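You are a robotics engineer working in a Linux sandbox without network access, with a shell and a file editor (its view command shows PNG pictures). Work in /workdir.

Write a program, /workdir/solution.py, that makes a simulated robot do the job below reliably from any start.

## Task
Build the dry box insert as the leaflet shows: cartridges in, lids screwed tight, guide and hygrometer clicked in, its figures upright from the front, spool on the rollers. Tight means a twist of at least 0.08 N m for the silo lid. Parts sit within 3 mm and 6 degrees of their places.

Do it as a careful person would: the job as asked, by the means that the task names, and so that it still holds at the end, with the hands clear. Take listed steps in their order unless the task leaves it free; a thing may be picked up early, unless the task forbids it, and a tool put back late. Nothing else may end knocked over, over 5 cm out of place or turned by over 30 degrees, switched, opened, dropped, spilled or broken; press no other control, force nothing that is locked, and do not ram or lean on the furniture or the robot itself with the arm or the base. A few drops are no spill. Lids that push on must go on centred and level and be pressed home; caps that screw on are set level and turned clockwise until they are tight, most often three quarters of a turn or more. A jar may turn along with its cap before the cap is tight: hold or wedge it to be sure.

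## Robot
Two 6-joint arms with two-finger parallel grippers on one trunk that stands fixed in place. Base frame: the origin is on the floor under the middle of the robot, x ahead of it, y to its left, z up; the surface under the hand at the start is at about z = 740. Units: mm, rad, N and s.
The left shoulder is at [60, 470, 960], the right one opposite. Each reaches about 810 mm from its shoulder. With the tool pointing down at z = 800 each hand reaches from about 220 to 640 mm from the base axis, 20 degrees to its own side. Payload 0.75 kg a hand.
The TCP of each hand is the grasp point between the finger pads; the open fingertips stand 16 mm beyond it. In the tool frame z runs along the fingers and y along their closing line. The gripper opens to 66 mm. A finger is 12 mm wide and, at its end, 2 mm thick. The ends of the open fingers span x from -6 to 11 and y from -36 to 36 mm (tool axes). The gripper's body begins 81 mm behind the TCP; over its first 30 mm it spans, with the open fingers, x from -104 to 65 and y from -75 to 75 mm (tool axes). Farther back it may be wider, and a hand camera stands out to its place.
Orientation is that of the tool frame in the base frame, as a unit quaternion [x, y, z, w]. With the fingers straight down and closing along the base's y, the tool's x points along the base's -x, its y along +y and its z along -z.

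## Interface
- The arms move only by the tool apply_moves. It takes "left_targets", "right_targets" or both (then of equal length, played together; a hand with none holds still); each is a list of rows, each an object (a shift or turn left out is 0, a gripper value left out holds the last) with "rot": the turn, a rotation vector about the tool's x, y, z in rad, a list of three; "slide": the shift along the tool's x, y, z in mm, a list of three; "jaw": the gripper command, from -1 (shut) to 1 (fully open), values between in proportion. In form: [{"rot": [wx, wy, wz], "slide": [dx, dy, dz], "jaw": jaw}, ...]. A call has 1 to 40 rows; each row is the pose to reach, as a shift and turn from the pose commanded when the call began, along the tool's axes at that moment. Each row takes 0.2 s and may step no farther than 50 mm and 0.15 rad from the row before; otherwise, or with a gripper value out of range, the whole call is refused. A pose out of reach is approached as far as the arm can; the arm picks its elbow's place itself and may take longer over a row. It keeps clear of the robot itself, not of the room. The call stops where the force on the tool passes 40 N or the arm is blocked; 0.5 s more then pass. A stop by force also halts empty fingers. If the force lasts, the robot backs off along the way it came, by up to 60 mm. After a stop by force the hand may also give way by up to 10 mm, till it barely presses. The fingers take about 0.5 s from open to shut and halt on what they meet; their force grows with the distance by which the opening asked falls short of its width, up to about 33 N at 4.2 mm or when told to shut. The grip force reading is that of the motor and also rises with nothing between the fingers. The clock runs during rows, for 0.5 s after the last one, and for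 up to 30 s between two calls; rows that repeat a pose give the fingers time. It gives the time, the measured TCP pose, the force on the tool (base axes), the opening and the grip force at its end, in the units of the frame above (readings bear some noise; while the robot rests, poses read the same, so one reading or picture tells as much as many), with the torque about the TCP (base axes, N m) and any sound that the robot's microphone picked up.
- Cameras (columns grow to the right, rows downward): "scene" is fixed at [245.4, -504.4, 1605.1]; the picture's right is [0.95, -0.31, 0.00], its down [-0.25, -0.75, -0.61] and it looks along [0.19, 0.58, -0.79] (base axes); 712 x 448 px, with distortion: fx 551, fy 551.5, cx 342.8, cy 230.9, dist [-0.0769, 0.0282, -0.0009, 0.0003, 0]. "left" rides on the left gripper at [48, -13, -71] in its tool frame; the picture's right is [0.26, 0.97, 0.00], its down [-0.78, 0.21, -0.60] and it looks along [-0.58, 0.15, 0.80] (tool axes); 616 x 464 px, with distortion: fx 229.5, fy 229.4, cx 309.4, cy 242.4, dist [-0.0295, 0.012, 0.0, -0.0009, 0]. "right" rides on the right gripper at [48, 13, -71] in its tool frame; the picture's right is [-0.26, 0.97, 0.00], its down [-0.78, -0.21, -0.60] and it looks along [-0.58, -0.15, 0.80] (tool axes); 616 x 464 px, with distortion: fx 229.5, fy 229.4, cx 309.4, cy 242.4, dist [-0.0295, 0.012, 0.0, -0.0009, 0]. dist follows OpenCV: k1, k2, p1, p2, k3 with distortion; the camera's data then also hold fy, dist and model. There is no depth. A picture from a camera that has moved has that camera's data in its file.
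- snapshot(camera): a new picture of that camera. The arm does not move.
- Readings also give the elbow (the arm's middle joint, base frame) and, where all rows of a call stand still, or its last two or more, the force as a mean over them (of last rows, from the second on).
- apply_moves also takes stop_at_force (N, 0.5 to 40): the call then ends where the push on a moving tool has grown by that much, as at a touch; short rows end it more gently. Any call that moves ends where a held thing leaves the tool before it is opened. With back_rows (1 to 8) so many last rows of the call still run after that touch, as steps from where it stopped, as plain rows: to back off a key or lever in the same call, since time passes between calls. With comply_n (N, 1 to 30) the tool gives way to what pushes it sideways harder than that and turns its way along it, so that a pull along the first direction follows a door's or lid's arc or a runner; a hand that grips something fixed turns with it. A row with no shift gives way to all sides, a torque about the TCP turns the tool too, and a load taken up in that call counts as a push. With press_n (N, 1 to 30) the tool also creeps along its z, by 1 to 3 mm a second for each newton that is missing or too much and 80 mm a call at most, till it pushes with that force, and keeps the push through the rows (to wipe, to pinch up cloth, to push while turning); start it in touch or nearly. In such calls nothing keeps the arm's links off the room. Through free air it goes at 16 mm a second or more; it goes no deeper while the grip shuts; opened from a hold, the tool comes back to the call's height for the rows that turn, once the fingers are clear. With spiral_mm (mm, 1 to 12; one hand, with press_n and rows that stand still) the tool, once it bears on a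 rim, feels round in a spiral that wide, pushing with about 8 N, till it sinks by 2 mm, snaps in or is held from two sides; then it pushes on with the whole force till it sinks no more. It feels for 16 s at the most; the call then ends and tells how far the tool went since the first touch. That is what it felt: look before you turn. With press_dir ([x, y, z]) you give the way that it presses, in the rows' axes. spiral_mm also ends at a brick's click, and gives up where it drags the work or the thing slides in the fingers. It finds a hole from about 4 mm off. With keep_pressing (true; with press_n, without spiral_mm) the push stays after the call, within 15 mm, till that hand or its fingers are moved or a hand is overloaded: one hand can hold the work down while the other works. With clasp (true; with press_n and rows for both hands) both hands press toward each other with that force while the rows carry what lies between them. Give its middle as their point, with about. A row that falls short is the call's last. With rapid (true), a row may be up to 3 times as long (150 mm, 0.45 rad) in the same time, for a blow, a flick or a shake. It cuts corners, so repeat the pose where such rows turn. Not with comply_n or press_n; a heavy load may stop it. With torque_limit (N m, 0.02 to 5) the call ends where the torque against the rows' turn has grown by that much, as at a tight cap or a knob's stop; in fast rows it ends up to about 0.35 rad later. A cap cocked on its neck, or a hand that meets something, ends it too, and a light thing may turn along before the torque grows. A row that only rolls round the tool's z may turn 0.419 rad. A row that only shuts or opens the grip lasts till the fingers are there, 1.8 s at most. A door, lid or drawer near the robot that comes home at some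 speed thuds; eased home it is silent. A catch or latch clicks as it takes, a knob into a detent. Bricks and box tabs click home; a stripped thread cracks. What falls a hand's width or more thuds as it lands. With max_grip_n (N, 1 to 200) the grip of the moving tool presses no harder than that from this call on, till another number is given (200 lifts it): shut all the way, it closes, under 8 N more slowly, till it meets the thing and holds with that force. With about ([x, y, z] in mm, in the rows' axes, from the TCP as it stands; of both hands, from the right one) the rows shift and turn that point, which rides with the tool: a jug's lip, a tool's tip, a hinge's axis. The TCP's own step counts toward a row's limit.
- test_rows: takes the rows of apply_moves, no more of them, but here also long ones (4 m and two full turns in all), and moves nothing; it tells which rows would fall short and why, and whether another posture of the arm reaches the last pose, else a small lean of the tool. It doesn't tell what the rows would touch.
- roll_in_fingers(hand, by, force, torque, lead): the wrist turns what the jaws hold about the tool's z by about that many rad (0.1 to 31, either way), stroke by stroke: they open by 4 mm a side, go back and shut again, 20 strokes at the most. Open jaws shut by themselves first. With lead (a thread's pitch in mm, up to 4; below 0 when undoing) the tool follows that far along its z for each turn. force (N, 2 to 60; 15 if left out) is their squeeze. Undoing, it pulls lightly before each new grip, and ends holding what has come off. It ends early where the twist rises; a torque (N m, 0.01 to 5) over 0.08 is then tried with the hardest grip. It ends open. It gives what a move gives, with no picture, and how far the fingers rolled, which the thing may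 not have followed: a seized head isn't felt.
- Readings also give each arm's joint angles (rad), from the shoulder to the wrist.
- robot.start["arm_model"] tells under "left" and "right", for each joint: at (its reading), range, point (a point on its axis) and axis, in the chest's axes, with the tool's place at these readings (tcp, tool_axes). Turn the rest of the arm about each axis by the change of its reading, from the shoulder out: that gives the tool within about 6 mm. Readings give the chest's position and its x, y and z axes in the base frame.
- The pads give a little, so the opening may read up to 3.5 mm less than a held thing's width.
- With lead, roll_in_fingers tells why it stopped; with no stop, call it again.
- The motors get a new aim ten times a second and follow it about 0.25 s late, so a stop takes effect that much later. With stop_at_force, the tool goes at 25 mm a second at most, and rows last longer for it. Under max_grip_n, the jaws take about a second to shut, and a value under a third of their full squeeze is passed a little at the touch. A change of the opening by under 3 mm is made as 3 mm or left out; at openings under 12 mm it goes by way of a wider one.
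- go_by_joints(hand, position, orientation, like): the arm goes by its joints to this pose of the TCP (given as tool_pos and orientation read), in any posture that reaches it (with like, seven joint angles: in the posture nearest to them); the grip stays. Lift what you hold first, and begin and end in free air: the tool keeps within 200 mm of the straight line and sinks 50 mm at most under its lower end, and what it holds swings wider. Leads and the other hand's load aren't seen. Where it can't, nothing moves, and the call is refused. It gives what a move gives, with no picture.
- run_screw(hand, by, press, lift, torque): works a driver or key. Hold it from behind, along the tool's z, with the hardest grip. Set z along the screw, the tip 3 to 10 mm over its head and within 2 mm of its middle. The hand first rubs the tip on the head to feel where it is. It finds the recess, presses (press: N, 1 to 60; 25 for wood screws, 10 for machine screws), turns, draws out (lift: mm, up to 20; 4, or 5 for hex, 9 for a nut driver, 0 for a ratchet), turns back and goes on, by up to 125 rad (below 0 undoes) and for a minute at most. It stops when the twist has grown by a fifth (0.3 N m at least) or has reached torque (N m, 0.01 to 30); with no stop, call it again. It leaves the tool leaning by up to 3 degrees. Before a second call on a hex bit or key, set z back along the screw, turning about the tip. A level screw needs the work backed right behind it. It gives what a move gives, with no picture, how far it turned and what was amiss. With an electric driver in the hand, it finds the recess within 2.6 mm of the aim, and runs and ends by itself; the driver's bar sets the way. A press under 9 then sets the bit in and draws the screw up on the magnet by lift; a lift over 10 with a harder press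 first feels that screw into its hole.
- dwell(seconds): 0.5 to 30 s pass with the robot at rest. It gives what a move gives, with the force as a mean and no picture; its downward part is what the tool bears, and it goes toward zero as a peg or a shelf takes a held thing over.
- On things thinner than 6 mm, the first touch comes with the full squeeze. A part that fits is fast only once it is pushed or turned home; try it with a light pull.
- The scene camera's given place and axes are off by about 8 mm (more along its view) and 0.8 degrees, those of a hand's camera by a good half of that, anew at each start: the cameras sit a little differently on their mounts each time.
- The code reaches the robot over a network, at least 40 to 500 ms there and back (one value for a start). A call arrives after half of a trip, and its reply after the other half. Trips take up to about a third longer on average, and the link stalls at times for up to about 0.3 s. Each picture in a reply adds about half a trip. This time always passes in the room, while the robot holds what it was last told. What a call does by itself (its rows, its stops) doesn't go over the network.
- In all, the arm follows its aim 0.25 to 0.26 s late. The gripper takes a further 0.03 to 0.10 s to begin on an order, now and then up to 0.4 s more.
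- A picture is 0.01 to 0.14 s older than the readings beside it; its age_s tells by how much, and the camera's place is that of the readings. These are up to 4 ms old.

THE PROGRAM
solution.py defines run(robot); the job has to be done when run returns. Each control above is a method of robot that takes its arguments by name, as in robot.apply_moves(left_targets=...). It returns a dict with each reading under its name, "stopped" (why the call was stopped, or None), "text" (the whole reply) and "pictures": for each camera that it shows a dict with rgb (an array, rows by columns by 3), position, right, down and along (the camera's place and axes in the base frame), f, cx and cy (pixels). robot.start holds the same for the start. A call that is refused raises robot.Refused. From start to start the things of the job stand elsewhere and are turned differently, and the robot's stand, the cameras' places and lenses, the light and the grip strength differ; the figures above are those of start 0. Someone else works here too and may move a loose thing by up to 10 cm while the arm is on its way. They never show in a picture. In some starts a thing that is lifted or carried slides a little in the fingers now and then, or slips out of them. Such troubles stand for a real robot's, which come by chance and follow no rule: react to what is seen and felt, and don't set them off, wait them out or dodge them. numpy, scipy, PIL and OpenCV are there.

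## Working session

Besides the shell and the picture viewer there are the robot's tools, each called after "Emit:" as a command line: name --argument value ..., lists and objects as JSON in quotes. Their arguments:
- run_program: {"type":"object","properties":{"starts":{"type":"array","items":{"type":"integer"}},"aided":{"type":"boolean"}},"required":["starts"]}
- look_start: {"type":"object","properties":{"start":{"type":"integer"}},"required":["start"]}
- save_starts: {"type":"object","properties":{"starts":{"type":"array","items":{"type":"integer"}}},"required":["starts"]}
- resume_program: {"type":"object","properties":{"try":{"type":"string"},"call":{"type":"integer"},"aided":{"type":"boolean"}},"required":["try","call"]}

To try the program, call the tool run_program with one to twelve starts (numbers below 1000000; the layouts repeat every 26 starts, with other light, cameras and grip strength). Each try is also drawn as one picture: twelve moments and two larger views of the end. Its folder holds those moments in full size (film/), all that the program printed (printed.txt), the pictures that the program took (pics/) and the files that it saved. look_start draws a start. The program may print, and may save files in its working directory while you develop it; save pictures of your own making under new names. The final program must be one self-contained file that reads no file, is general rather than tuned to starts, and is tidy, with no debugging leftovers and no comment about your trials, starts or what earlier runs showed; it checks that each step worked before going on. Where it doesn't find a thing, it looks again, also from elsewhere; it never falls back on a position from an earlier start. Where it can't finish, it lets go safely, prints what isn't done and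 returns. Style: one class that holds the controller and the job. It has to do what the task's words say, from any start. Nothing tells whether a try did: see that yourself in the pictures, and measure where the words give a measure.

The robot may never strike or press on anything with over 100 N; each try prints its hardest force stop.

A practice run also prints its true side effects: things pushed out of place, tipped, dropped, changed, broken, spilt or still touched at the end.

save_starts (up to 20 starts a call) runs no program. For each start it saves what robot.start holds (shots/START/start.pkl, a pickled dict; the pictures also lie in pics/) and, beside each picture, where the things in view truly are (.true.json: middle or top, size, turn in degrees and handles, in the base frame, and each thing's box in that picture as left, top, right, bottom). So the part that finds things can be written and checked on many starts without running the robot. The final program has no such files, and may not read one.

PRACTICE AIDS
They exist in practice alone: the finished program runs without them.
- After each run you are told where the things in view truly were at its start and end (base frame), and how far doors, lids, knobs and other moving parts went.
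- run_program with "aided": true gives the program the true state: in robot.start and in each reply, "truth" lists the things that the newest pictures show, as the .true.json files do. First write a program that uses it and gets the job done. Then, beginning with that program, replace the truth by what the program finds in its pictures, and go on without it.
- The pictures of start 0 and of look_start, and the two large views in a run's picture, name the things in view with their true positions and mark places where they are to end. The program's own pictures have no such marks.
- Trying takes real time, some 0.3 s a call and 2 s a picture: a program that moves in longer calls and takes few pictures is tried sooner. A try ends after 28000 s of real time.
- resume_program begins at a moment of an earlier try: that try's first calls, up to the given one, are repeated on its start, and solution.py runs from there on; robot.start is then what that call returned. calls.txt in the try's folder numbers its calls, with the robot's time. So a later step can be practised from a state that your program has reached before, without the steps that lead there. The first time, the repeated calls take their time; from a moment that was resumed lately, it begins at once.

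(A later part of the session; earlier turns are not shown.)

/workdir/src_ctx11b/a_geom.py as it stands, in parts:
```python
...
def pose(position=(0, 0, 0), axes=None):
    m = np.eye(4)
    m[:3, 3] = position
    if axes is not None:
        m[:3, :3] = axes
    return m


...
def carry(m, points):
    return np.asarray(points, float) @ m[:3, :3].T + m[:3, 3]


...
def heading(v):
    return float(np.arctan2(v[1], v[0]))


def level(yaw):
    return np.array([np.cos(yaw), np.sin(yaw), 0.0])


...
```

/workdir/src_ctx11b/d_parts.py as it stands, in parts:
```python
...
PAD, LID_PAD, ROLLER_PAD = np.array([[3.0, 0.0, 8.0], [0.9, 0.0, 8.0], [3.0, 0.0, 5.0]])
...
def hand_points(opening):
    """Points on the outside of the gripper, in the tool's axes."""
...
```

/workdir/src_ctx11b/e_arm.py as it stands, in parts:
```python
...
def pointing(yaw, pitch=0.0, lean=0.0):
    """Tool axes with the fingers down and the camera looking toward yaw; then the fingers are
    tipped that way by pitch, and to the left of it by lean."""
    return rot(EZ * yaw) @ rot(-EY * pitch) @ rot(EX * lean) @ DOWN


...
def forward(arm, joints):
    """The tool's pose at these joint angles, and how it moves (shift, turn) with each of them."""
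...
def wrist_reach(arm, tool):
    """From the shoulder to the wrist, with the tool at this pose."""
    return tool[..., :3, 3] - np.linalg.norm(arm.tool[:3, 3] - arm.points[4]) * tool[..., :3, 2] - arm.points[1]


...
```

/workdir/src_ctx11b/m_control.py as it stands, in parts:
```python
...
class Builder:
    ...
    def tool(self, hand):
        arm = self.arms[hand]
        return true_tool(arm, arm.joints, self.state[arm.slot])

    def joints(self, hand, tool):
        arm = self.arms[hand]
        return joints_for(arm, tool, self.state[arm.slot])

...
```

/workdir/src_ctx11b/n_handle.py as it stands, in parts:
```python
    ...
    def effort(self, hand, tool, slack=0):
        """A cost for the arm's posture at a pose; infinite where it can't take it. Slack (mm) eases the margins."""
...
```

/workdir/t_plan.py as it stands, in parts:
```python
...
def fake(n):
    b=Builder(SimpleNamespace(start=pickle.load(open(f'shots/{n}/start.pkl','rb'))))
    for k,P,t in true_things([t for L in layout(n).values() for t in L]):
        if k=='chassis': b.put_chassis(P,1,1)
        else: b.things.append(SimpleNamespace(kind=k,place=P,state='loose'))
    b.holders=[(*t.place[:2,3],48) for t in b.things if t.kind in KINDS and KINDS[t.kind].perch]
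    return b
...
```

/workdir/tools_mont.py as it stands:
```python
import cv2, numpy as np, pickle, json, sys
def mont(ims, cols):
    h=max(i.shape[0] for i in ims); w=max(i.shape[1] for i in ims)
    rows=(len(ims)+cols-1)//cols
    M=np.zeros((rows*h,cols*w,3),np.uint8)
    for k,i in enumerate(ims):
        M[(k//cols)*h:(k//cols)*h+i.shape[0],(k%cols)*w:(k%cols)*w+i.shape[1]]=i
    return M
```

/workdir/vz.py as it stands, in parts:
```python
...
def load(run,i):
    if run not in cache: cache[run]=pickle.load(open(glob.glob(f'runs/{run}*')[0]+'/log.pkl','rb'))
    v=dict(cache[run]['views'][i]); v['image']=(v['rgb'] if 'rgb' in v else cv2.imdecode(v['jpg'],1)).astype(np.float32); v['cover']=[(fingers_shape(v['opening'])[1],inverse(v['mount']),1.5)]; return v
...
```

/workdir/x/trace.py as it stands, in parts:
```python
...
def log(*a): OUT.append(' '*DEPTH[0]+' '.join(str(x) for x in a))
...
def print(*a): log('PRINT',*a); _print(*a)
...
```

Emit:
run_program --starts '[5000,5001,5002,5003,5004,5005,5006,5007,5008,5009,5010,5011]'

```text
start 5000: the program ran to its end; ended at 645 s after 304 calls; force stops 0; side effects: none; picture: runs/047_start5000/film.png
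truly, at the start (base frame, mm): insert chassis middle [535.0, -41.0, 762.0], turned 16.0 degrees; spool roller middle [376.0, 238.0, 760.0], turned -21.0 degrees; spool roller middle [357.0, 186.0, 760.0], turned -21.0 degrees; desiccant cartridge middle [462.0, -261.0, 767.0], turned -121.0 degrees; desiccant cartridge middle [402.0, -230.0, 767.0], turned -109.0 degrees; sample spool middle [605.0, 293.0, 815.0], turned -94.0 degrees; silo lid middle [581.0, -199.0, 754.0], turned -102.0 degrees; silo lid middle [593.0, -291.0, 754.0], turned -93.0 degrees; hygrometer middle [666.0, -243.0, 750.0], turned -63.0 degrees; filament guide middle [395.0, 287.0, 785.0], turned -111.0 degrees; roller rest middle [374.0, 232.0, 750.0], turned -111.0 degrees; spool chock middle [605.0, 293.0, 752.0], turned -94.0 degrees
truly, at the end (base frame, mm): insert chassis middle [346.0, -32.0, 762.0], turned -34.0 degrees; spool roller middle [343.0, 3.0, 762.0], turned -124.0 degrees; spool roller middle [410.0, -42.0, 762.0], turned -124.0 degrees; sample spool middle [377.0, -19.0, 832.0], turned 146.0 degrees; silo lid middle [459.0, -75.0, 790.0], turned 165.0 degrees; silo lid middle [294.0, 35.0, 790.0], turned 57.0 degrees; hygrometer middle [339.0, -76.0, 755.0], turned -33.0 degrees; filament guide middle [255.0, 62.0, 786.0], turned -33.0 degrees; roller rest middle [375.0, 235.0, 750.0], turned -110.0 degrees; spool chock middle [603.0, 293.0, 752.0], turned -94.0 degrees
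The insert is built.

start 5001: the program ran to its end; ended at 685 s after 330 calls; force stops 0; side effects: none; picture: runs/047_start5001/film.png
truly, at the start (base frame, mm): insert chassis middle [370.0, 14.0, 762.0], turned -99.0 degrees; spool roller middle [470.0, 306.0, 760.0], turned 23.0 degrees; spool roller middle [492.0, 256.0, 760.0], turned 23.0 degrees; desiccant cartridge middle [522.0, -136.0, 767.0], turned -76.0 degrees; desiccant cartridge middle [477.0, -259.0, 767.0], turned -92.0 degrees; sample spool middle [617.0, 222.0, 815.0], turned -92.0 degrees; silo lid middle [601.0, -210.0, 754.0], turned 10.0 degrees; silo lid middle [680.0, -198.0, 754.0], turned 177.0 degrees; hygrometer middle [672.0, -120.0, 750.0], turned -72.0 degrees; filament guide middle [450.0, 354.0, 785.0], turned -67.0 degrees; roller rest middle [473.0, 301.0, 750.0], turned -67.0 degrees
truly, at the end (base frame, mm): insert chassis middle [342.0, -36.0, 762.0], turned -32.0 degrees; spool roller middle [338.0, -2.0, 762.0], turned 58.0 degrees; spool roller middle [407.0, -44.0, 762.0], turned 58.0 degrees; sample spool middle [373.0, -23.0, 832.0], turned 149.0 degrees; silo lid middle [288.0, 30.0, 790.0], turned -80.0 degrees; silo lid middle [456.0, -76.0, 790.0], turned 174.0 degrees; hygrometer middle [336.0, -81.0, 755.0], turned -31.0 degrees; filament guide middle [249.0, 55.0, 786.0], turned -32.0 degrees; roller rest middle [471.0, 302.0, 750.0], turned -67.0 degrees
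The insert is built.

start 5002: the program ran to its end; ended at 720 s after 366 calls; force stops 0; side effects: none; picture: runs/047_start5002/film.png
truly, at the start (base frame, mm): insert chassis middle [528.0, -32.0, 762.0], turned -8.0 degrees; spool roller middle [411.0, 173.0, 760.0], turned 17.0 degrees; spool roller middle [440.0, 123.0, 760.0], turned 19.0 degrees; desiccant cartridge middle [489.0, -287.0, 767.0], turned -117.0 degrees; desiccant cartridge middle [415.0, -302.0, 767.0], turned -111.0 degrees; sample spool middle [624.0, 230.0, 815.0], turned -123.0 degrees; silo lid middle [638.0, -314.0, 754.0], turned -102.0 degrees; silo lid middle [691.0, -391.0, 754.0], turned -62.0 degrees; hygrometer middle [599.0, -235.0, 750.0], turned -61.0 degrees; filament guide middle [396.0, 223.0, 785.0], turned -73.0 degrees; roller rest middle [412.0, 168.0, 750.0], turned -73.0 degrees; spool chock middle [624.0, 230.0, 752.0], turned -123.0 degrees
truly, at the end (base frame, mm): insert chassis middle [338.0, -18.0, 762.0], turned -36.0 degrees; spool roller middle [336.0, 16.0, 762.0], turned -126.0 degrees; spool roller middle [402.0, -32.0, 762.0], turned -126.0 degrees; sample spool middle [370.0, -7.0, 832.0], turned 144.0 degrees; silo lid middle [290.0, 51.0, 790.0], turned 153.0 degrees; silo lid middle [449.0, -66.0, 790.0], turned -33.0 degrees; hygrometer middle [329.0, -62.0, 755.0], turned -36.0 degrees; filament guide middle [252.0, 79.0, 786.0], turned -36.0 degrees; roller rest middle [407.0, 165.0, 750.0], turned -77.0 degrees
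The insert is built.

start 5003: the program ran to its end; ended at 690 s after 346 calls; force stops 0; side effects: none; picture: runs/047_start5003/film.png
truly, at the start (base frame, mm): insert chassis middle [536.0, 27.0, 762.0], turned -167.0 degrees; spool roller middle [420.0, 265.0, 760.0], turned 13.0 degrees; spool roller middle [432.0, 211.0, 760.0], turned 13.0 degrees; desiccant cartridge middle [477.0, -111.0, 767.0], turned -58.0 degrees; desiccant cartridge middle [372.0, -140.0, 767.0], turned -81.0 degrees; sample spool middle [616.0, 279.0, 815.0], turned -101.0 degrees; silo lid middle [472.0, -202.0, 754.0], turned -95.0 degrees; silo lid middle [528.0, -298.0, 754.0], turned -59.0 degrees; hygrometer middle [698.0, -214.0, 750.0], turned 47.0 degrees; filament guide middle [409.0, 316.0, 785.0], turned -77.0 degrees; roller rest middle [421.0, 259.0, 750.0], turned -77.0 degrees; spool chock middle [616.0, 279.0, 752.0], turned -101.0 degrees
truly, at the end (base frame, mm): insert chassis middle [333.0, -27.0, 762.0], turned -42.0 degrees; spool roller middle [334.0, 7.0, 762.0], turned -132.0 degrees; spool roller middle [395.0, -46.0, 762.0], turned -132.0 degrees; sample spool middle [364.0, -20.0, 832.0], turned 138.0 degrees; silo lid middle [291.0, 46.0, 790.0], turned 15.0 degrees; silo lid middle [439.0, -85.0, 790.0], turned -130.0 degrees; filament guide middle [256.0, 78.0, 786.0], turned -41.0 degrees; roller rest middle [420.0, 262.0, 750.0], turned -77.0 degrees
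The insert is built.

start 5004: the program ran to its end; ended at 661 s after 307 calls; force stops 0; side effects: none; picture: runs/047_start5004/film.png
truly, at the start (base frame, mm): insert chassis middle [536.0, -56.0, 762.0], turned 176.0 degrees; spool roller middle [400.0, 168.0, 760.0], turned 24.0 degrees; spool roller middle [422.0, 117.0, 760.0], turned 24.0 degrees; desiccant cartridge middle [565.0, -177.0, 767.0], turned -63.0 degrees; desiccant cartridge middle [443.0, -298.0, 767.0], turned 63.0 degrees; sample spool middle [612.0, 237.0, 815.0], turned -53.0 degrees; silo lid middle [539.0, -264.0, 754.0], turned 78.0 degrees; silo lid middle [625.0, -383.0, 754.0], turned -116.0 degrees; hygrometer middle [635.0, -196.0, 750.0], turned -91.0 degrees; filament guide middle [378.0, 215.0, 785.0], turned -66.0 degrees; roller rest middle [402.0, 162.0, 750.0], turned -66.0 degrees; spool chock middle [612.0, 237.0, 752.0], turned -53.0 degrees
truly, at the end (base frame, mm): insert chassis middle [336.0, -52.0, 762.0], turned -35.0 degrees; spool roller middle [333.0, -17.0, 762.0], turned -125.0 degrees; spool roller middle [400.0, -63.0, 762.0], turned -124.0 degrees; sample spool middle [365.0, -41.0, 832.0], turned 146.0 degrees; silo lid middle [285.0, 16.0, 790.0], turned -147.0 degrees; silo lid middle [448.0, -97.0, 790.0], turned 169.0 degrees; hygrometer middle [328.0, -96.0, 755.0], turned -35.0 degrees; filament guide middle [246.0, 43.0, 786.0], turned -35.0 degrees; roller rest middle [400.0, 166.0, 750.0], turned -66.0 degrees
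The insert is built.

start 5005: the program ran to its end; ended at 722 s after 339 calls; force stops 0; side effects: none; picture: runs/047_start5005/film.png
truly, at the start (base frame, mm): insert chassis middle [417.0, 109.0, 762.0], turned -166.0 degrees; spool roller middle [460.0, 346.0, 760.0], turned -36.0 degrees; spool roller middle [428.0, 301.0, 760.0], turned -36.0 degrees; desiccant cartridge middle [464.0, -23.0, 767.0], turned 1.0 degrees; desiccant cartridge middle [466.0, -223.0, 767.0], turned -89.0 degrees; sample spool middle [601.0, 322.0, 815.0], turned -91.0 degrees; silo lid middle [634.0, -144.0, 754.0], turned -93.0 degrees; silo lid middle [530.0, -199.0, 754.0], turned -49.0 degrees; hygrometer middle [560.0, -87.0, 750.0], turned -63.0 degrees; filament guide middle [490.0, 389.0, 785.0], turned -126.0 degrees; roller rest middle [456.0, 341.0, 750.0], turned -126.0 degrees; spool chock middle [601.0, 322.0, 752.0], turned -91.0 degrees
truly, at the end (base frame, mm): insert chassis middle [342.0, -38.0, 762.0], turned -39.0 degrees; spool roller middle [343.0, -3.0, 762.0], turned -129.0 degrees; spool roller middle [405.0, -55.0, 762.0], turned -129.0 degrees; sample spool middle [373.0, -29.0, 832.0], turned 141.0 degrees; silo lid middle [450.0, -92.0, 790.0], turned -117.0 degrees; silo lid middle [297.0, 34.0, 790.0], turned 94.0 degrees; hygrometer middle [331.0, -81.0, 755.0], turned -39.0 degrees; filament guide middle [261.0, 64.0, 786.0], turned 141.0 degrees; roller rest middle [457.0, 344.0, 750.0], turned -125.0 degrees; spool chock middle [601.0, 322.0, 752.0], turned -91.0 degrees
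The insert is built.

start 5006: the program ran to its end; ended at 650 s after 323 calls; force stops 0; side effects: none; picture: runs/047_start5006/film.png
truly, at the start (base frame, mm): insert chassis middle [527.0, 32.0, 762.0], turned 71.0 degrees; spool roller middle [433.0, 326.0, 760.0], turned 21.0 degrees; spool roller middle [453.0, 275.0, 760.0], turned 21.0 degrees; desiccant cartridge middle [382.0, -165.0, 767.0], turned -64.0 degrees; desiccant cartridge middle [442.0, -268.0, 767.0], turned -166.0 degrees; sample spool middle [692.0, 284.0, 815.0], turned -100.0 degrees; silo lid middle [577.0, -197.0, 754.0], turned -92.0 degrees; silo lid middle [536.0, -307.0, 754.0], turned 88.0 degrees; hygrometer middle [698.0, -253.0, 750.0], turned -93.0 degrees; filament guide middle [414.0, 375.0, 785.0], turned -69.0 degrees; roller rest middle [435.0, 321.0, 750.0], turned -69.0 degrees
truly, at the end (base frame, mm): insert chassis middle [331.0, -22.0, 762.0], turned -39.0 degrees; spool roller middle [331.0, 13.0, 762.0], turned -129.0 degrees; spool roller middle [394.0, -38.0, 762.0], turned -129.0 degrees; sample spool middle [363.0, -12.0, 832.0], turned 141.0 degrees; silo lid middle [440.0, -74.0, 790.0], turned 176.0 degrees; silo lid middle [285.0, 49.0, 790.0], turned -122.0 degrees; hygrometer middle [320.0, -66.0, 755.0], turned -38.0 degrees; filament guide middle [248.0, 78.0, 786.0], turned -38.0 degrees; roller rest middle [434.0, 323.0, 750.0], turned -69.0 degrees
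The insert is built.

start 5007: the program ran to its end; ended at 600 s after 281 calls; force stops 0; side effects: none; picture: runs/047_start5007/film.png
truly, at the start (base frame, mm): insert chassis middle [536.0, -36.0, 762.0], turned 166.0 degrees; spool roller middle [400.0, 296.0, 760.0], turned 3.0 degrees; spool roller middle [409.0, 210.0, 757.0], turned 142.0 degrees; desiccant cartridge middle [435.0, -222.0, 767.0], turned -54.0 degrees; desiccant cartridge middle [494.0, -204.0, 767.0], turned 97.0 degrees; sample spool middle [617.0, 326.0, 815.0], turned -56.0 degrees; silo lid middle [580.0, -198.0, 754.0], turned -87.0 degrees; silo lid middle [553.0, -336.0, 754.0], turned -92.0 degrees; hygrometer middle [679.0, -243.0, 750.0], turned -89.0 degrees; filament guide middle [397.0, 348.0, 785.0], turned -87.0 degrees; roller rest middle [400.0, 291.0, 750.0], turned -87.0 degrees
truly, at the end (base frame, mm): insert chassis middle [347.0, -35.0, 762.0], turned -36.0 degrees; spool roller middle [346.0, -1.0, 762.0], turned -126.0 degrees; spool roller middle [410.0, -47.0, 762.0], turned 54.0 degrees; desiccant cartridge middle [458.0, -83.0, 772.0], turned 36.0 degrees; desiccant cartridge middle [298.0, 34.0, 772.0], turned 40.0 degrees; sample spool middle [617.0, 326.0, 815.0], turned -56.0 degrees; silo lid middle [458.0, -82.0, 790.0], turned -177.0 degrees; hygrometer middle [735.0, -160.0, 750.0], turned -94.0 degrees; filament guide middle [396.0, 346.0, 785.0], turned -87.0 degrees; roller rest middle [400.0, 289.0, 750.0], turned -87.0 degrees; spool chock middle [617.0, 326.0, 752.0], turned -56.0 degrees
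Setback: no hygrometer is to be had.
Setback: no hygrometer is to be had.
Setback: no hygrometer is to be had.
Setback: no hygrometer is to be had.
Setback: no hygrometer is to be had.
Setback: no hygrometer is to be had.
Not done: hygrometer, guide, spool.

start 5008: the program ran to its end; ended at 680 s after 330 calls; force stops 0; side effects: none; picture: runs/047_start5008/film.png
truly, at the start (base frame, mm): insert chassis middle [527.0, -140.0, 762.0], turned 180.0 degrees; spool roller middle [350.0, 160.0, 760.0], turned 40.0 degrees; spool roller middle [385.0, 118.0, 760.0], turned 40.0 degrees; desiccant cartridge middle [417.0, -249.0, 767.0], turned -74.0 degrees; desiccant cartridge middle [470.0, -264.0, 767.0], turned -71.0 degrees; sample spool middle [698.0, 121.0, 815.0], turned -118.0 degrees; silo lid middle [547.0, -261.0, 754.0], turned -95.0 degrees; silo lid middle [482.0, -349.0, 754.0], turned -153.0 degrees; hygrometer middle [695.0, -266.0, 750.0], turned -74.0 degrees; filament guide middle [317.0, 200.0, 785.0], turned -50.0 degrees; roller rest middle [354.0, 156.0, 750.0], turned -50.0 degrees
truly, at the end (base frame, mm): insert chassis middle [342.0, -43.0, 762.0], turned -31.0 degrees; spool roller middle [337.0, -8.0, 762.0], turned -121.0 degrees; spool roller middle [406.0, -51.0, 762.0], turned -121.0 degrees; sample spool middle [372.0, -29.0, 832.0], turned 149.0 degrees; silo lid middle [456.0, -81.0, 790.0], turned -169.0 degrees; silo lid middle [287.0, 22.0, 790.0], turned 13.0 degrees; filament guide middle [247.0, 46.0, 786.0], turned -31.0 degrees; roller rest middle [352.0, 158.0, 750.0], turned -50.0 degrees
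The insert is built.

start 5009: the program ran to its end; ended at 759 s after 362 calls; force stops 0; side effects: none; picture: runs/047_start5009/film.png
truly, at the start (base frame, mm): insert chassis middle [548.0, -5.0, 762.0], turned 26.0 degrees; spool roller middle [382.0, 238.0, 760.0], turned 7.0 degrees; spool roller middle [389.0, 183.0, 760.0], turned 7.0 degrees; desiccant cartridge middle [433.0, -218.0, 767.0], turned -80.0 degrees; desiccant cartridge middle [505.0, -231.0, 767.0], turned -3.0 degrees; sample spool middle [622.0, 211.0, 815.0], turned -71.0 degrees; silo lid middle [601.0, -224.0, 754.0], turned -164.0 degrees; silo lid middle [477.0, -323.0, 754.0], turned -125.0 degrees; hygrometer middle [729.0, -242.0, 750.0], turned 153.0 degrees; filament guide middle [376.0, 289.0, 785.0], turned -83.0 degrees; roller rest middle [383.0, 232.0, 750.0], turned -83.0 degrees; spool chock middle [622.0, 211.0, 752.0], turned -71.0 degrees
truly, at the end (base frame, mm): insert chassis middle [336.0, -38.0, 762.0], turned -36.0 degrees; spool roller middle [334.0, -3.0, 762.0], turned -126.0 degrees; spool roller middle [400.0, -50.0, 762.0], turned -125.0 degrees; sample spool middle [367.0, -26.0, 832.0], turned 145.0 degrees; silo lid middle [448.0, -84.0, 790.0], turned 179.0 degrees; silo lid middle [287.0, 31.0, 790.0], turned 25.0 degrees; filament guide middle [248.0, 59.0, 786.0], turned -35.0 degrees; roller rest middle [383.0, 234.0, 750.0], turned -83.0 degrees
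The insert is built.

start 5010: the program ran to its end; ended at 698 s after 334 calls; force stops 0; side effects: none; picture: runs/047_start5010/film.png
truly, at the start (base frame, mm): insert chassis middle [519.0, 17.0, 762.0], turned -33.0 degrees; spool roller middle [422.0, 260.0, 760.0], turned -7.0 degrees; spool roller middle [416.0, 206.0, 760.0], turned -7.0 degrees; desiccant cartridge middle [443.0, -200.0, 767.0], turned -54.0 degrees; desiccant cartridge middle [408.0, -269.0, 767.0], turned -96.0 degrees; sample spool middle [597.0, 342.0, 815.0], turned -121.0 degrees; silo lid middle [542.0, -164.0, 754.0], turned -108.0 degrees; silo lid middle [511.0, -321.0, 754.0], turned -86.0 degrees; hygrometer middle [704.0, -242.0, 750.0], turned -25.0 degrees; filament guide middle [428.0, 312.0, 785.0], turned -97.0 degrees; roller rest middle [422.0, 254.0, 750.0], turned -97.0 degrees
truly, at the end (base frame, mm): insert chassis middle [353.0, -32.0, 762.0], turned -31.0 degrees; sample spool middle [383.0, -18.0, 832.0], turned 148.0 degrees; roller rest middle [421.0, 256.0, 750.0], turned -96.0 degrees; spool chock middle [597.0, 342.0, 752.0], turned -121.0 degrees
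The insert is built.

start 5011: the program ran to its end; ended at 673 s after 303 calls; force stops 0; side effects: none; picture: runs/047_start5011/film.png
truly, at the start (base frame, mm): insert chassis middle [537.0, -69.0, 762.0], turned -19.0 degrees; spool roller middle [503.0, 162.0, 760.0], turned -31.0 degrees; spool roller middle [475.0, 115.0, 760.0], turned -31.0 degrees; desiccant cartridge middle [466.0, -247.0, 767.0], turned -110.0 degrees; desiccant cartridge middle [363.0, -281.0, 767.0], turned -14.0 degrees; sample spool middle [676.0, 208.0, 815.0], turned -89.0 degrees; silo lid middle [554.0, -266.0, 754.0], turned -66.0 degrees; silo lid middle [561.0, -407.0, 754.0], turned 82.0 degrees; hygrometer middle [669.0, -232.0, 750.0], turned -163.0 degrees; filament guide middle [531.0, 207.0, 785.0], turned -121.0 degrees; roller rest middle [500.0, 157.0, 750.0], turned -121.0 degrees
truly, at the end (base frame, mm): insert chassis middle [344.0, -33.0, 762.0], turned -41.0 degrees; spool roller middle [344.0, 2.0, 762.0], turned -131.0 degrees; spool roller middle [406.0, -51.0, 762.0], turned -131.0 degrees; sample spool middle [376.0, -24.0, 832.0], turned 139.0 degrees; silo lid middle [300.0, 40.0, 790.0], turned 68.0 degrees; silo lid middle [451.0, -89.0, 790.0], turned 7.0 degrees; hygrometer middle [331.0, -76.0, 755.0], turned -41.0 degrees; filament guide middle [265.0, 70.0, 786.0], turned -41.0 degrees
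The insert is built.
```

View /workdir/runs/047_start5007/film.png

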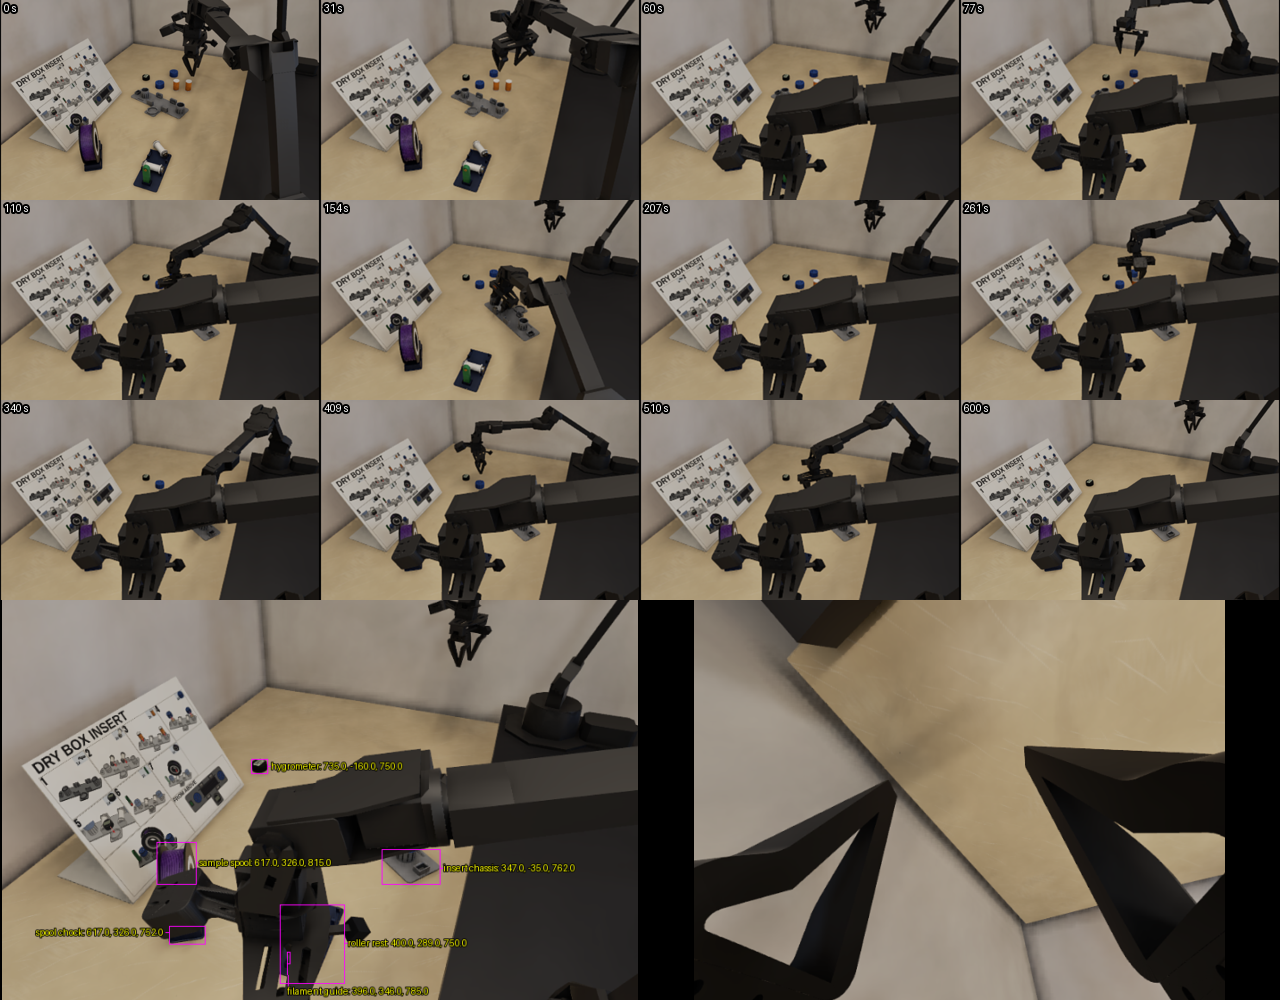

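```bash
cd /workdir && cp solution.py solution_047.py && ls runs/047_start5007 runs/047_start5007/pics | head -20; ls runs/047_start5007/pics | wc -l; tail -70 runs/047_start5007/calls.txt | cut -c1-150 | head -50; cat t_plan.py; cat t_b.py; cat x/trace.py
```

```text
runs/047_start5007:
calls.txt
film
film.png
pics
printed.txt
solution.py

runs/047_start5007/pics:
000_left.json
000_left.png
000_right.json
000_right.png
000_scene.json
000_scene.png
008_left.json
008_left.png
012_left.json
012_left.png
014_left.json
156
212 483.9 s apply_moves
213 485.6 s apply_moves
214 486.9 s apply_moves
215 495.7 s apply_moves
216 503.7 s apply_moves
217 504.8 s apply_moves
218 506.0 s apply_moves
219 507.2 s apply_moves
220 508.4 s apply_moves
221 509.5 s apply_moves
222 510.7 s apply_moves
223 511.9 s apply_moves
224 513.0 s apply_moves
225 514.2 s apply_moves
226 516.2 s apply_moves
227 518.2 s apply_moves
228 518.4 s snapshot
229 520.1 s go_by_joints
230 525.1 s apply_moves
231 526.5 s apply_moves
232 526.7 s snapshot
233 528.6 s apply_moves
234 528.8 s snapshot
235 531.8 s apply_moves
236 532.0 s snapshot
237 533.4 s apply_moves
238 534.6 s apply_moves
239 535.8 s apply_moves
240 537.0 s apply_moves
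241 540.3 s apply_moves
242 540.5 s snapshot
243 544.1 s apply_moves
244 544.4 s snapshot
245 546.3 s apply_moves
246 547.5 s apply_moves
247 548.4 s apply_moves
248 549.5 s apply_moves
249 552.0 s apply_moves
250 552.2 s snapshot
251 555.9 s apply_moves
252 556.1 s snapshot
253 558.4 s apply_moves
254 559.5 s apply_moves
255 560.4 s apply_moves
256 561.6 s apply_moves
257 564.2 s apply_moves
258 564.5 s snapshot
259 568.1 s apply_moves
260 568.4 s snapshot
261 570.1 s apply_moves
from t_b import *
from an_lay import layout
exec(open('x/trace.py').read().split('def log(')[0].split('NAMES=')[0]); NAMES={'insert chassis':'chassis','spool roller':'roller','desiccant cartridge':'cartridge','sample spool':'spool','silo lid':'lid','hygrometer':'hygrometer','filament guide':'guide'}
exec('def true_things'+open('x/trace.py').read().split('def true_things')[1].split('def log(')[0])
def fake(n):
    b=Builder(SimpleNamespace(start=pickle.load(open(f'shots/{n}/start.pkl','rb'))))
    for k,P,t in true_things([t for L in layout(n).values() for t in L]):
        if k=='chassis': b.put_chassis(P,1,1)
        else: b.things.append(SimpleNamespace(kind=k,place=P,state='loose'))
    b.holders=[(*t.place[:2,3],48) for t in b.things if t.kind in KINDS and KINDS[t.kind].perch]
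    return b
def stand(b):
    out=''
    for _ in range(6):
        way=b.plan_way()
        if len(way)<2: break
        c=b.choose_handle(way)
        if c is None: return out+' NOHANDLE'
        g=min(chassis_gaps(way[:len(c[3])],b.discs()))
        b.put_chassis(c[3][-1],1,1); out+=' |%s%.0f p%.0f %d/%d g%.0f>%d,%d,%d'%(c[0][0],c[1][0,3],np.degrees(np.arccos(-c[1][2,2])),len(c[3]),len(way),g,*b.state[30:32],np.degrees(wrap(b.state[32])))
    return out
if __name__=='__main__':
  for n in [int(a) for a in sys.argv[1:]] or range(26):
    b=fake(n); t0=time.time(); out='%d'%n+stand(b)
    while b.steps:
        kind,seat=b.steps[0]; h=KINDS[kind].hand
        if b.spare(kind,seat,b.chassis())<0: out+=stand(b)
        b.steps=b.steps[1:]; opts=sorted([(*b.choose_grasp(h,t,b.chassis()@seat),t) for t in b.having('loose',kind)],key=lambda o:o[0])
        if not opts: out+=' %s?'%kind[0]; continue
        c,g,t=opts[0]
        if g is not None: out+=' %s%.0f'%(kind[0],c if kind=='spool' else np.degrees(np.arccos(-g[2,2])))
        else: out+=' %s:%s'%(kind[0],'stage' if b.choose_grasp(h,t)[1] is not None else 'NONE')
        t.state='seated'; t.seat=seat; b.place_seated()
    print(out,'%.0fs'%(time.time()-t0),flush=True)
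from dev import *
src=''.join(open(f).read() for f in sorted(glob.glob('src/*.py'))); exec(src)
def builder(run,i):
    """Builder as it was at view i of a logged run"""
    path=glob.glob(f'runs/{run}')[0]; n=int(path.split('start')[-1]); D=pickle.load(open(path+'/log.pkl','rb'))
    b=Builder(SimpleNamespace(start=pickle.load(open(f'shots/{n%26}/start.pkl','rb')))); b.arms=D['arms']; b.state=D['state'].copy(); v=D['views'][i]
    b.state[30:]=*v['chassis'][:2,3],heading(v['chassis'][:3,0]); b.arms[v['hand']].joints=v['joints']
    b.things=[SimpleNamespace(kind=k,place=P,state=st,seat=inverse(v['chassis'])@P) for k,P,st in v['things']]; b.body=b.things[0]
    b.steps=b.steps[len(b.having('seated'))-1:]
    return b,D
def view(D,i):
    v=dict(D['views'][i]); v['image']=cv2.imdecode(v['jpg'],1).astype(np.float32); v['cover']=[(fingers_shape(v['opening'])[1],inverse(v['mount']),1.5)]; return v
# dev harness: traces the real Builder; truth is only written to the trace, never used for control
import pickle, time, traceback
np.set_printoptions(precision=1,suppress=True,linewidth=220)
DEG=np.array([1,1,1,57.3,57.3,57.3]); R=np.radians; OUT=[]; FITS=[]; VIEWS=[]; MOVES=[]; DEPTH=[0]; TRUTH={}; QUIET=[0]
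NAMES={'insert chassis':'chassis','spool roller':'roller','desiccant cartridge':'cartridge','sample spool':'spool','silo lid':'lid','hygrometer':'hygrometer','filament guide':'guide'}
def true_things(truth):
    out=[]
    for t in truth:
        k=NAMES.get(t['name']); c=np.array(t['centre']); Y=rot(EZ*R(t['yaw']))
        if k=='chassis': P=pose(np.r_[c[:2],740]+Y@[18.5,27,0],Y)
        elif k=='roller': P=pose(c,Y@rot(EY*np.pi/2))
        elif k=='spool': P=pose(c,Y@rot(EX*np.pi/2))
        elif k: P=pose((*c[:2],t['foot_top_z'][0]),Y)
        else: continue
        out.append((k,P,t))
    return out
def log(*a): OUT.append(' '*DEPTH[0]+' '.join(str(x) for x in a))
def short(x):
    if isinstance(x,np.ndarray): return str(np.round(x[:3,3])) if x.shape==(4,4) else str(x) if x.size<7 else '..'
    if isinstance(x,SimpleNamespace): return '%s@%s'%(x.kind,short(x.place)) if hasattr(x,'kind') else 'arm'
    if isinstance(x,dict): return 'v%d'%x['no'] if 'no' in x else str(x)
    if isinstance(x,(list,tuple)): return '('+' '.join(short(y) for y in x[:4])+')'
    if isinstance(x,float): return '%.2f'%x
    return str(x)
_fit=fit_shape
def fit_shape(*a,**k):
    f=_fit(*a,**k); FITS.append(f); return f
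class Tap:
    def __init__(s,robot): s.r=robot; s.start=robot.start; s.Refused=robot.Refused; s.calls=0
    def __getattr__(s,name):
        def call(**k):
            rep=getattr(s.r,name)(**k); s.calls+=1
            if name=='snapshot': TRUTH['now']=true_things(rep.get('truth',[]))
            else:
                said=' | '.join(l for l in rep['text'].splitlines() if not l.startswith(('stops so far','left_','right_','chest','clock','left joints','right joints')))
                if said.strip(): log('SAID',said[:170])
            return rep
        return call
def rel(kind):
    tr=TRUTH.get('now',[]); C=[P for k,P,t in tr if k=='chassis']; out=''
    for k,P,t in tr:
        if k==kind and C and np.linalg.norm((P-C[0])[:2,3])<175: Q=inverse(C[0])@P; out+=' TRUE%s y%.0f t%d'%(Q[:3,3],np.degrees(heading(Q[:3,0 if k not in('roller','spool') else 2])),t['tilt'])
    return out
class Dev(Builder):
    def look(s,hand):
        v=super().look(hand); v['no']=len(VIEWS); a=s.arms[hand]
        VIEWS.append(dict(jpg=cv2.imencode('.jpg',np.clip(v['image']+.5,0,255).astype(np.uint8),[1,97,cv2.IMWRITE_JPEG_SAMPLING_FACTOR,cv2.IMWRITE_JPEG_SAMPLING_FACTOR_444])[1],cam=s.camera(v),mount=a.mount,opening=a.opening,chassis=s.chassis(),things=[(t.kind,t.place,t.state) for t in s.things],held=a.load and (a.load.kind,a.held),truth=[t for k,P,t in TRUTH['now']],**{k:v[k] for k in v if k not in('image','cover')})); return v
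    def follow(s,hand,tools,*a,**o):
        st=super().follow(hand,tools,*a,**o); e=(s.tool(hand)-tools[-1])[:3,3]; A=s.arms[hand]
        MOVES.append(dict(hand=hand,call=s.robot.calls,err=e,joints=A.joints,aim=A.aim,kw=o,force=s.reply[hand+'_ft_force'],tool=s.tool(hand)))
        if np.linalg.norm(e)>7: log('FAR',hand,e,'at',short(tools[-1]))
        return st
    def see_rest(s,*a):
        QUIET[0]+=1; r=super().see_rest(*a); QUIET[0]-=1; return r
    def see_neighbours(s,*a):
        QUIET[0]+=1; super().see_neighbours(*a); QUIET[0]-=1
def trace(name,extra=None,head=False):
    f=getattr(Dev,name)
    def g(s,*a,**k):
        n=len(FITS); args=' '.join(short(x) for x in a); before=s.chassis()
        if head: log('%s %s  #%d t%.0f'%(name.upper(),args,s.robot.calls,s.reply['clock'])); DEPTH[0]+=1
        try: r=f(s,*a,**k)
        finally: DEPTH[0]-=head
        if (not head or extra or r is not None) and not (name=='see' and QUIET[0]):
            best=max(FITS[n:],key=lambda f:f['count'],default=None)
            log(name,'' if head else args,'->',short(r),'%.2f/%d'%(best['share'],best['count']) if best and not head else '',extra(s,a,r,before) if extra else '')
        return r
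    setattr(Dev,name,g)
F_=lambda s,h:'F%s'%np.round(s.reply.get(h+'_mean force',s.reply[h+'_ft_force']))
def seen(s,a,r,b):
    t=a[1]; T=[(np.linalg.norm((P-t.place)[:3,3]),u) for k,P,u in TRUTH['now'] if k==t.kind]; d,u=min(T,key=lambda o:o[0],default=(0,None))
    return (short(inverse(s.chassis())@t.place) if np.linalg.norm((t.place-s.chassis())[:2,3])<160 else '')+('' if r or not u else ' TRUTH %s tilt %d'%(u['centre'],u['tilt']))
trace('see_chassis',lambda s,a,r,b:(gap(b,s.chassis())*DEG)[[0,1,5]]); trace('see',seen); trace('find_mount')
trace('see_load',lambda s,a,r,b:'%s tilt %.1f'%(s.arms[a[0]['hand']].held[:3,3],np.degrees(np.arcsin(np.clip(s.arms[a[0]['hand']].held[0,2],-1,1)))))
trace('survey',lambda s,a,r,b:' '.join(short(t) for t in s.having('loose')))
trace('lower',lambda s,a,r,b:'%s %s'%((s.tool(a[0])@s.arms[a[0]].held-s.chassis()@a[1])[:3,3],F_(s,a[0])))
trace('press',lambda s,a,r,b:'%s %s'%(short(inverse(s.chassis())@s.tool(a[0])@(s.arms[a[0]].held if s.arms[a[0]].load else np.eye(4))),F_(s,a[0])))
trace('twist'); trace('click',lambda s,a,r,b:'%s %s'%(s.joined,F_(s,a[0])))
trace('tighten',lambda s,a,r,b:'roll %.2f %s'%(s.arms[a[0]].joints[5],F_(s,a[0])),True)
trace('pick',lambda s,a,r,b:'open %.1f pitch %.0f'%(s.arms[a[0]].opening,np.degrees(np.arccos(np.clip(-a[2][2,2],-1,1)))),True)
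trace('sits',lambda s,a,r,b:rel(a[1].kind),True); trace('drag',lambda s,a,r,b:s.state[30:]*[1,1,57.3],True)
for n in('build','get_ready','recover','set_down','screw','tamp','hover','lose','seek_chassis','stand_chassis','lay_spool','heave','take_back'): trace(n,None,True)
_print=print
def print(*a): log('PRINT',*a); _print(*a)
def finish(b):
    if 'truth' in b.robot.start:
        seenk={}
        for c in('scene','left','right'):
            b.robot.snapshot(camera=c)
            for k,P,t in TRUTH['now']: seenk[k,tuple(t['centre'])]=(k,P,t)
        TRUTH['now']=list(seenk.values())
        for k in KINDS: log('END',k,rel(k))
    open('trace.txt','w').write('\n'.join(OUT)+'\n'); pickle.dump(dict(views=VIEWS,moves=MOVES,state=b.state,arms=b.arms),open('log.pkl','wb'))
def run(robot):
    b=Dev(Tap(robot))
    try: b.work()
    except Exception: log(traceback.format_exc()); _print(traceback.format_exc()[-600:])
    finally: finish(b)
```

```bash
cd /workdir && cat > t_far.py <<'E'
from t_plan import *
b=fake(15); a=b.arms['right']
print('limits',a.limits, 'shoulder',a.points[1],a.points[0],'tool len',np.linalg.norm(a.tool[:3,3]-a.points[4]),'upper',np.linalg.norm(a.points[2]-a.points[1]),'fore',np.linalg.norm(a.points[4]-a.points[2]))
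sh=a.points[0]; yaw=heading(np.array([735,-160])-sh[:2])
for p in (30,35,40,45,50,55,60,65):
    out=''
    for r in range(710,790,10):
        pt=np.r_[sh[:2]+r*level(yaw)[:2],758]
        T=pose(pt,pointing(yaw,np.radians(p)))@pose(-PAD)
        j=b.joints('right',T); re=np.linalg.norm(wrist_reach(a,T)); miss=np.linalg.norm((forward(a,j)[0]-T)[:3,3])
        out+=' |%d:%3.0f s%.2f e%.2f w%+.2f%s'%(r,re,j[1],j[2],j[4],'*' if b.effort('right',T)<np.inf else ' ')
    print(p,'clear %.0f'%(carry(T,hand_points(62))[:,2].min()-740),out)
E
python3 t_far.py; cat > t_moved.py <<'E'
from dev import *
import pickle,glob
rows=[]
for f in sorted(glob.glob('runs/0[2-4]*/log.pkl')):
    try: D=pickle.load(open(f,'rb'))
    except Exception: continue
    if 'views' not in D: continue
    last=None
    for v in D['views']:
        for t in v.get('truth',[]):
            if t['name'] in('hygrometer','sample spool'):
                c=np.array(t['centre']); key=t['name']
                last=last or {}
                if key in last and t['tilt']<5 and abs(c[2]-last[key][2])<1 and 25<np.hypot(*(c-last[key])[:2])<110 and not v['held']:
                    s=-470 if key=='hygrometer' else 470
                    rows.append((key,f.split('/')[1],last[key][:2].round(),c[:2].round(),round(np.hypot(last[key][0]-60,last[key][1]-s)),round(np.hypot(c[0]-60,c[1]-s)),round(np.hypot(*c[:2]))))
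                last[key]=c
for r in sorted(rows,key=lambda r:(r[0],r[5])): print(*r)
print(len(glob.glob('runs/0[2-4]*/log.pkl')))
E
timeout 500 python3 t_moved.py
```

```text
limits [[-3.1 -1.8  0.  -3.1 -1.8 -3.1]
 [ 3.1  1.2  3.1  3.1  2.2  3.1]] shoulder [  59.9 -470.   959.9] [  59.9 -470.   911.8] tool len 199.72969233560246 upper 305.8235609507083 fore 299.98788901132195
30 clear 8  |710:609 s1.31 e0.40 w+0.91  |720:619 s1.31 e0.40 w+0.91  |730:629 s1.31 e0.40 w+0.91  |740:639 s1.31 e0.40 w+0.91  |750:649 s1.31 e0.40 w+0.92  |760:659 s1.31 e0.40 w+0.92  |770:669 s1.31 e0.40 w+0.92  |780:679 s1.31 e0.40 w+0.92 
35 clear 8  |710:594 s1.23 e0.59 w+0.71  |720:604 s1.33 e0.40 w+0.81  |730:614 s1.32 e0.40 w+0.81  |740:624 s1.32 e0.40 w+0.81  |750:634 s1.32 e0.40 w+0.81  |760:644 s1.32 e0.40 w+0.81  |770:654 s1.32 e0.40 w+0.81  |780:664 s1.32 e0.40 w+0.81 
40 clear 8  |710:580 s1.16 e0.78 w+0.51* |720:590 s1.22 e0.65 w+0.58  |730:600 s1.31 e0.47 w+0.67  |740:610 s1.34 e0.40 w+0.71  |750:620 s1.34 e0.40 w+0.71  |760:630 s1.34 e0.40 w+0.71  |770:640 s1.34 e0.40 w+0.71  |780:650 s1.34 e0.40 w+0.71 
45 clear 8  |710:568 s1.12 e0.91 w+0.33* |720:578 s1.16 e0.81 w+0.39* |730:588 s1.22 e0.69 w+0.45  |740:598 s1.30 e0.52 w+0.53  |750:608 s1.36 e0.40 w+0.60  |760:618 s1.36 e0.40 w+0.60  |770:627 s1.36 e0.40 w+0.60  |780:637 s1.36 e0.40 w+0.60 
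50 clear 9  |710:557 s1.09 e1.01 w+0.17  |720:567 s1.13 e0.92 w+0.22  |730:577 s1.18 e0.82 w+0.27* |740:587 s1.24 e0.70 w+0.33  |750:596 s1.31 e0.55 w+0.41  |760:606 s1.38 e0.40 w+0.49  |770:616 s1.38 e0.40 w+0.49  |780:626 s1.38 e0.40 w+0.49 
55 clear 9  |710:547 s1.08 e1.08 w+0.02  |720:557 s1.12 e1.00 w+0.06  |730:567 s1.16 e0.91 w+0.11  |740:577 s1.21 e0.81 w+0.16  |750:587 s1.27 e0.69 w+0.22  |760:597 s1.34 e0.54 w+0.30  |770:607 s1.41 e0.40 w+0.38  |780:617 s1.41 e0.40 w+0.38 
60 clear 9  |710:540 s1.09 e1.14 w+0.13  |720:550 s1.12 e1.06 w+0.09  |730:560 s1.16 e0.98 w+0.04  |740:570 s1.20 e0.89 w+0.01  |750:580 s1.25 e0.79 w+0.06  |760:589 s1.31 e0.66 w+0.13  |770:599 s1.39 e0.49 w+0.22  |780:609 s1.43 e0.40 w+0.27 
65 clear -1  |710:535 s1.10 e1.17 w+0.27  |720:545 s1.13 e1.10 w+0.23  |730:554 s1.17 e1.03 w+0.18  |740:564 s1.20 e0.94 w+0.14  |750:574 s1.25 e0.85 w+0.09  |760:584 s1.30 e0.74 w+0.03  |770:594 s1.36 e0.60 w+0.05  |780:603 s1.46 e0.40 w+0.15 
hygrometer 038_start169 [293. -88.] [ 340. -105.] 447 460 356
hygrometer 029_start91 [292. -94.] [336. -95.] 442 466 349
hygrometer 041_start1001 [301. -94.] [326. -86.] 447 467 337
hygrometer 024_start65 [298. -80.] [345. -97.] 457 469 358
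hygrometer 032_start117 [304. -84.] [353. -99.] 457 473 367
hygrometer 032_start115 [277. -57.] [320. -74.] 467 474 328
hygrometer 038_start167 [276. -60.] [344. -85.] 463 478 354
hygrometer 034_start117 [293. -92.] [342. -82.] 444 480 352
hygrometer 029_start89 [301. -73.] [327. -70.] 464 481 334
hygrometer 043_start1025 [285. -49.] [330. -69.] 477 483 337
hygrometer 043_start1027 [298. -66.] [343. -79.] 469 483 352
hygrometer 027_start74 [313. -73.] [339. -68.] 471 489 346
hygrometer 045_start1051 [307. -44.] [338. -61.] 492 495 343
hygrometer 024_start63 [297. -45.] [344. -61.] 487 498 349
hygrometer 033_start116 [ 635. -195.] [ 589. -243.] 637 576 637
hygrometer 037_start150 [ 668. -241.] [ 627. -272.] 650 601 683
hygrometer 037_start156 [ 653. -200.] [ 611. -166.] 652 629 633
hygrometer 041_start1005 [ 729. -242.] [ 653. -248.] 707 633 699
hygrometer 033_start115 [ 698. -214.] [ 690. -274.] 687 660 742
hygrometer 024_start55 [ 686. -187.] [ 651. -148.] 687 673 668
hygrometer 042_start1012 [ 668. -197.] [ 710. -236.] 666 691 748
hygrometer 027_start125 [ 692. -231.] [ 681. -165.] 676 692 701
hygrometer 031_start129 [ 664. -210.] [ 677. -131.] 658 704 690
hygrometer 043_start1034 [ 668. -241.] [ 708. -153.] 650 721 724
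243
```

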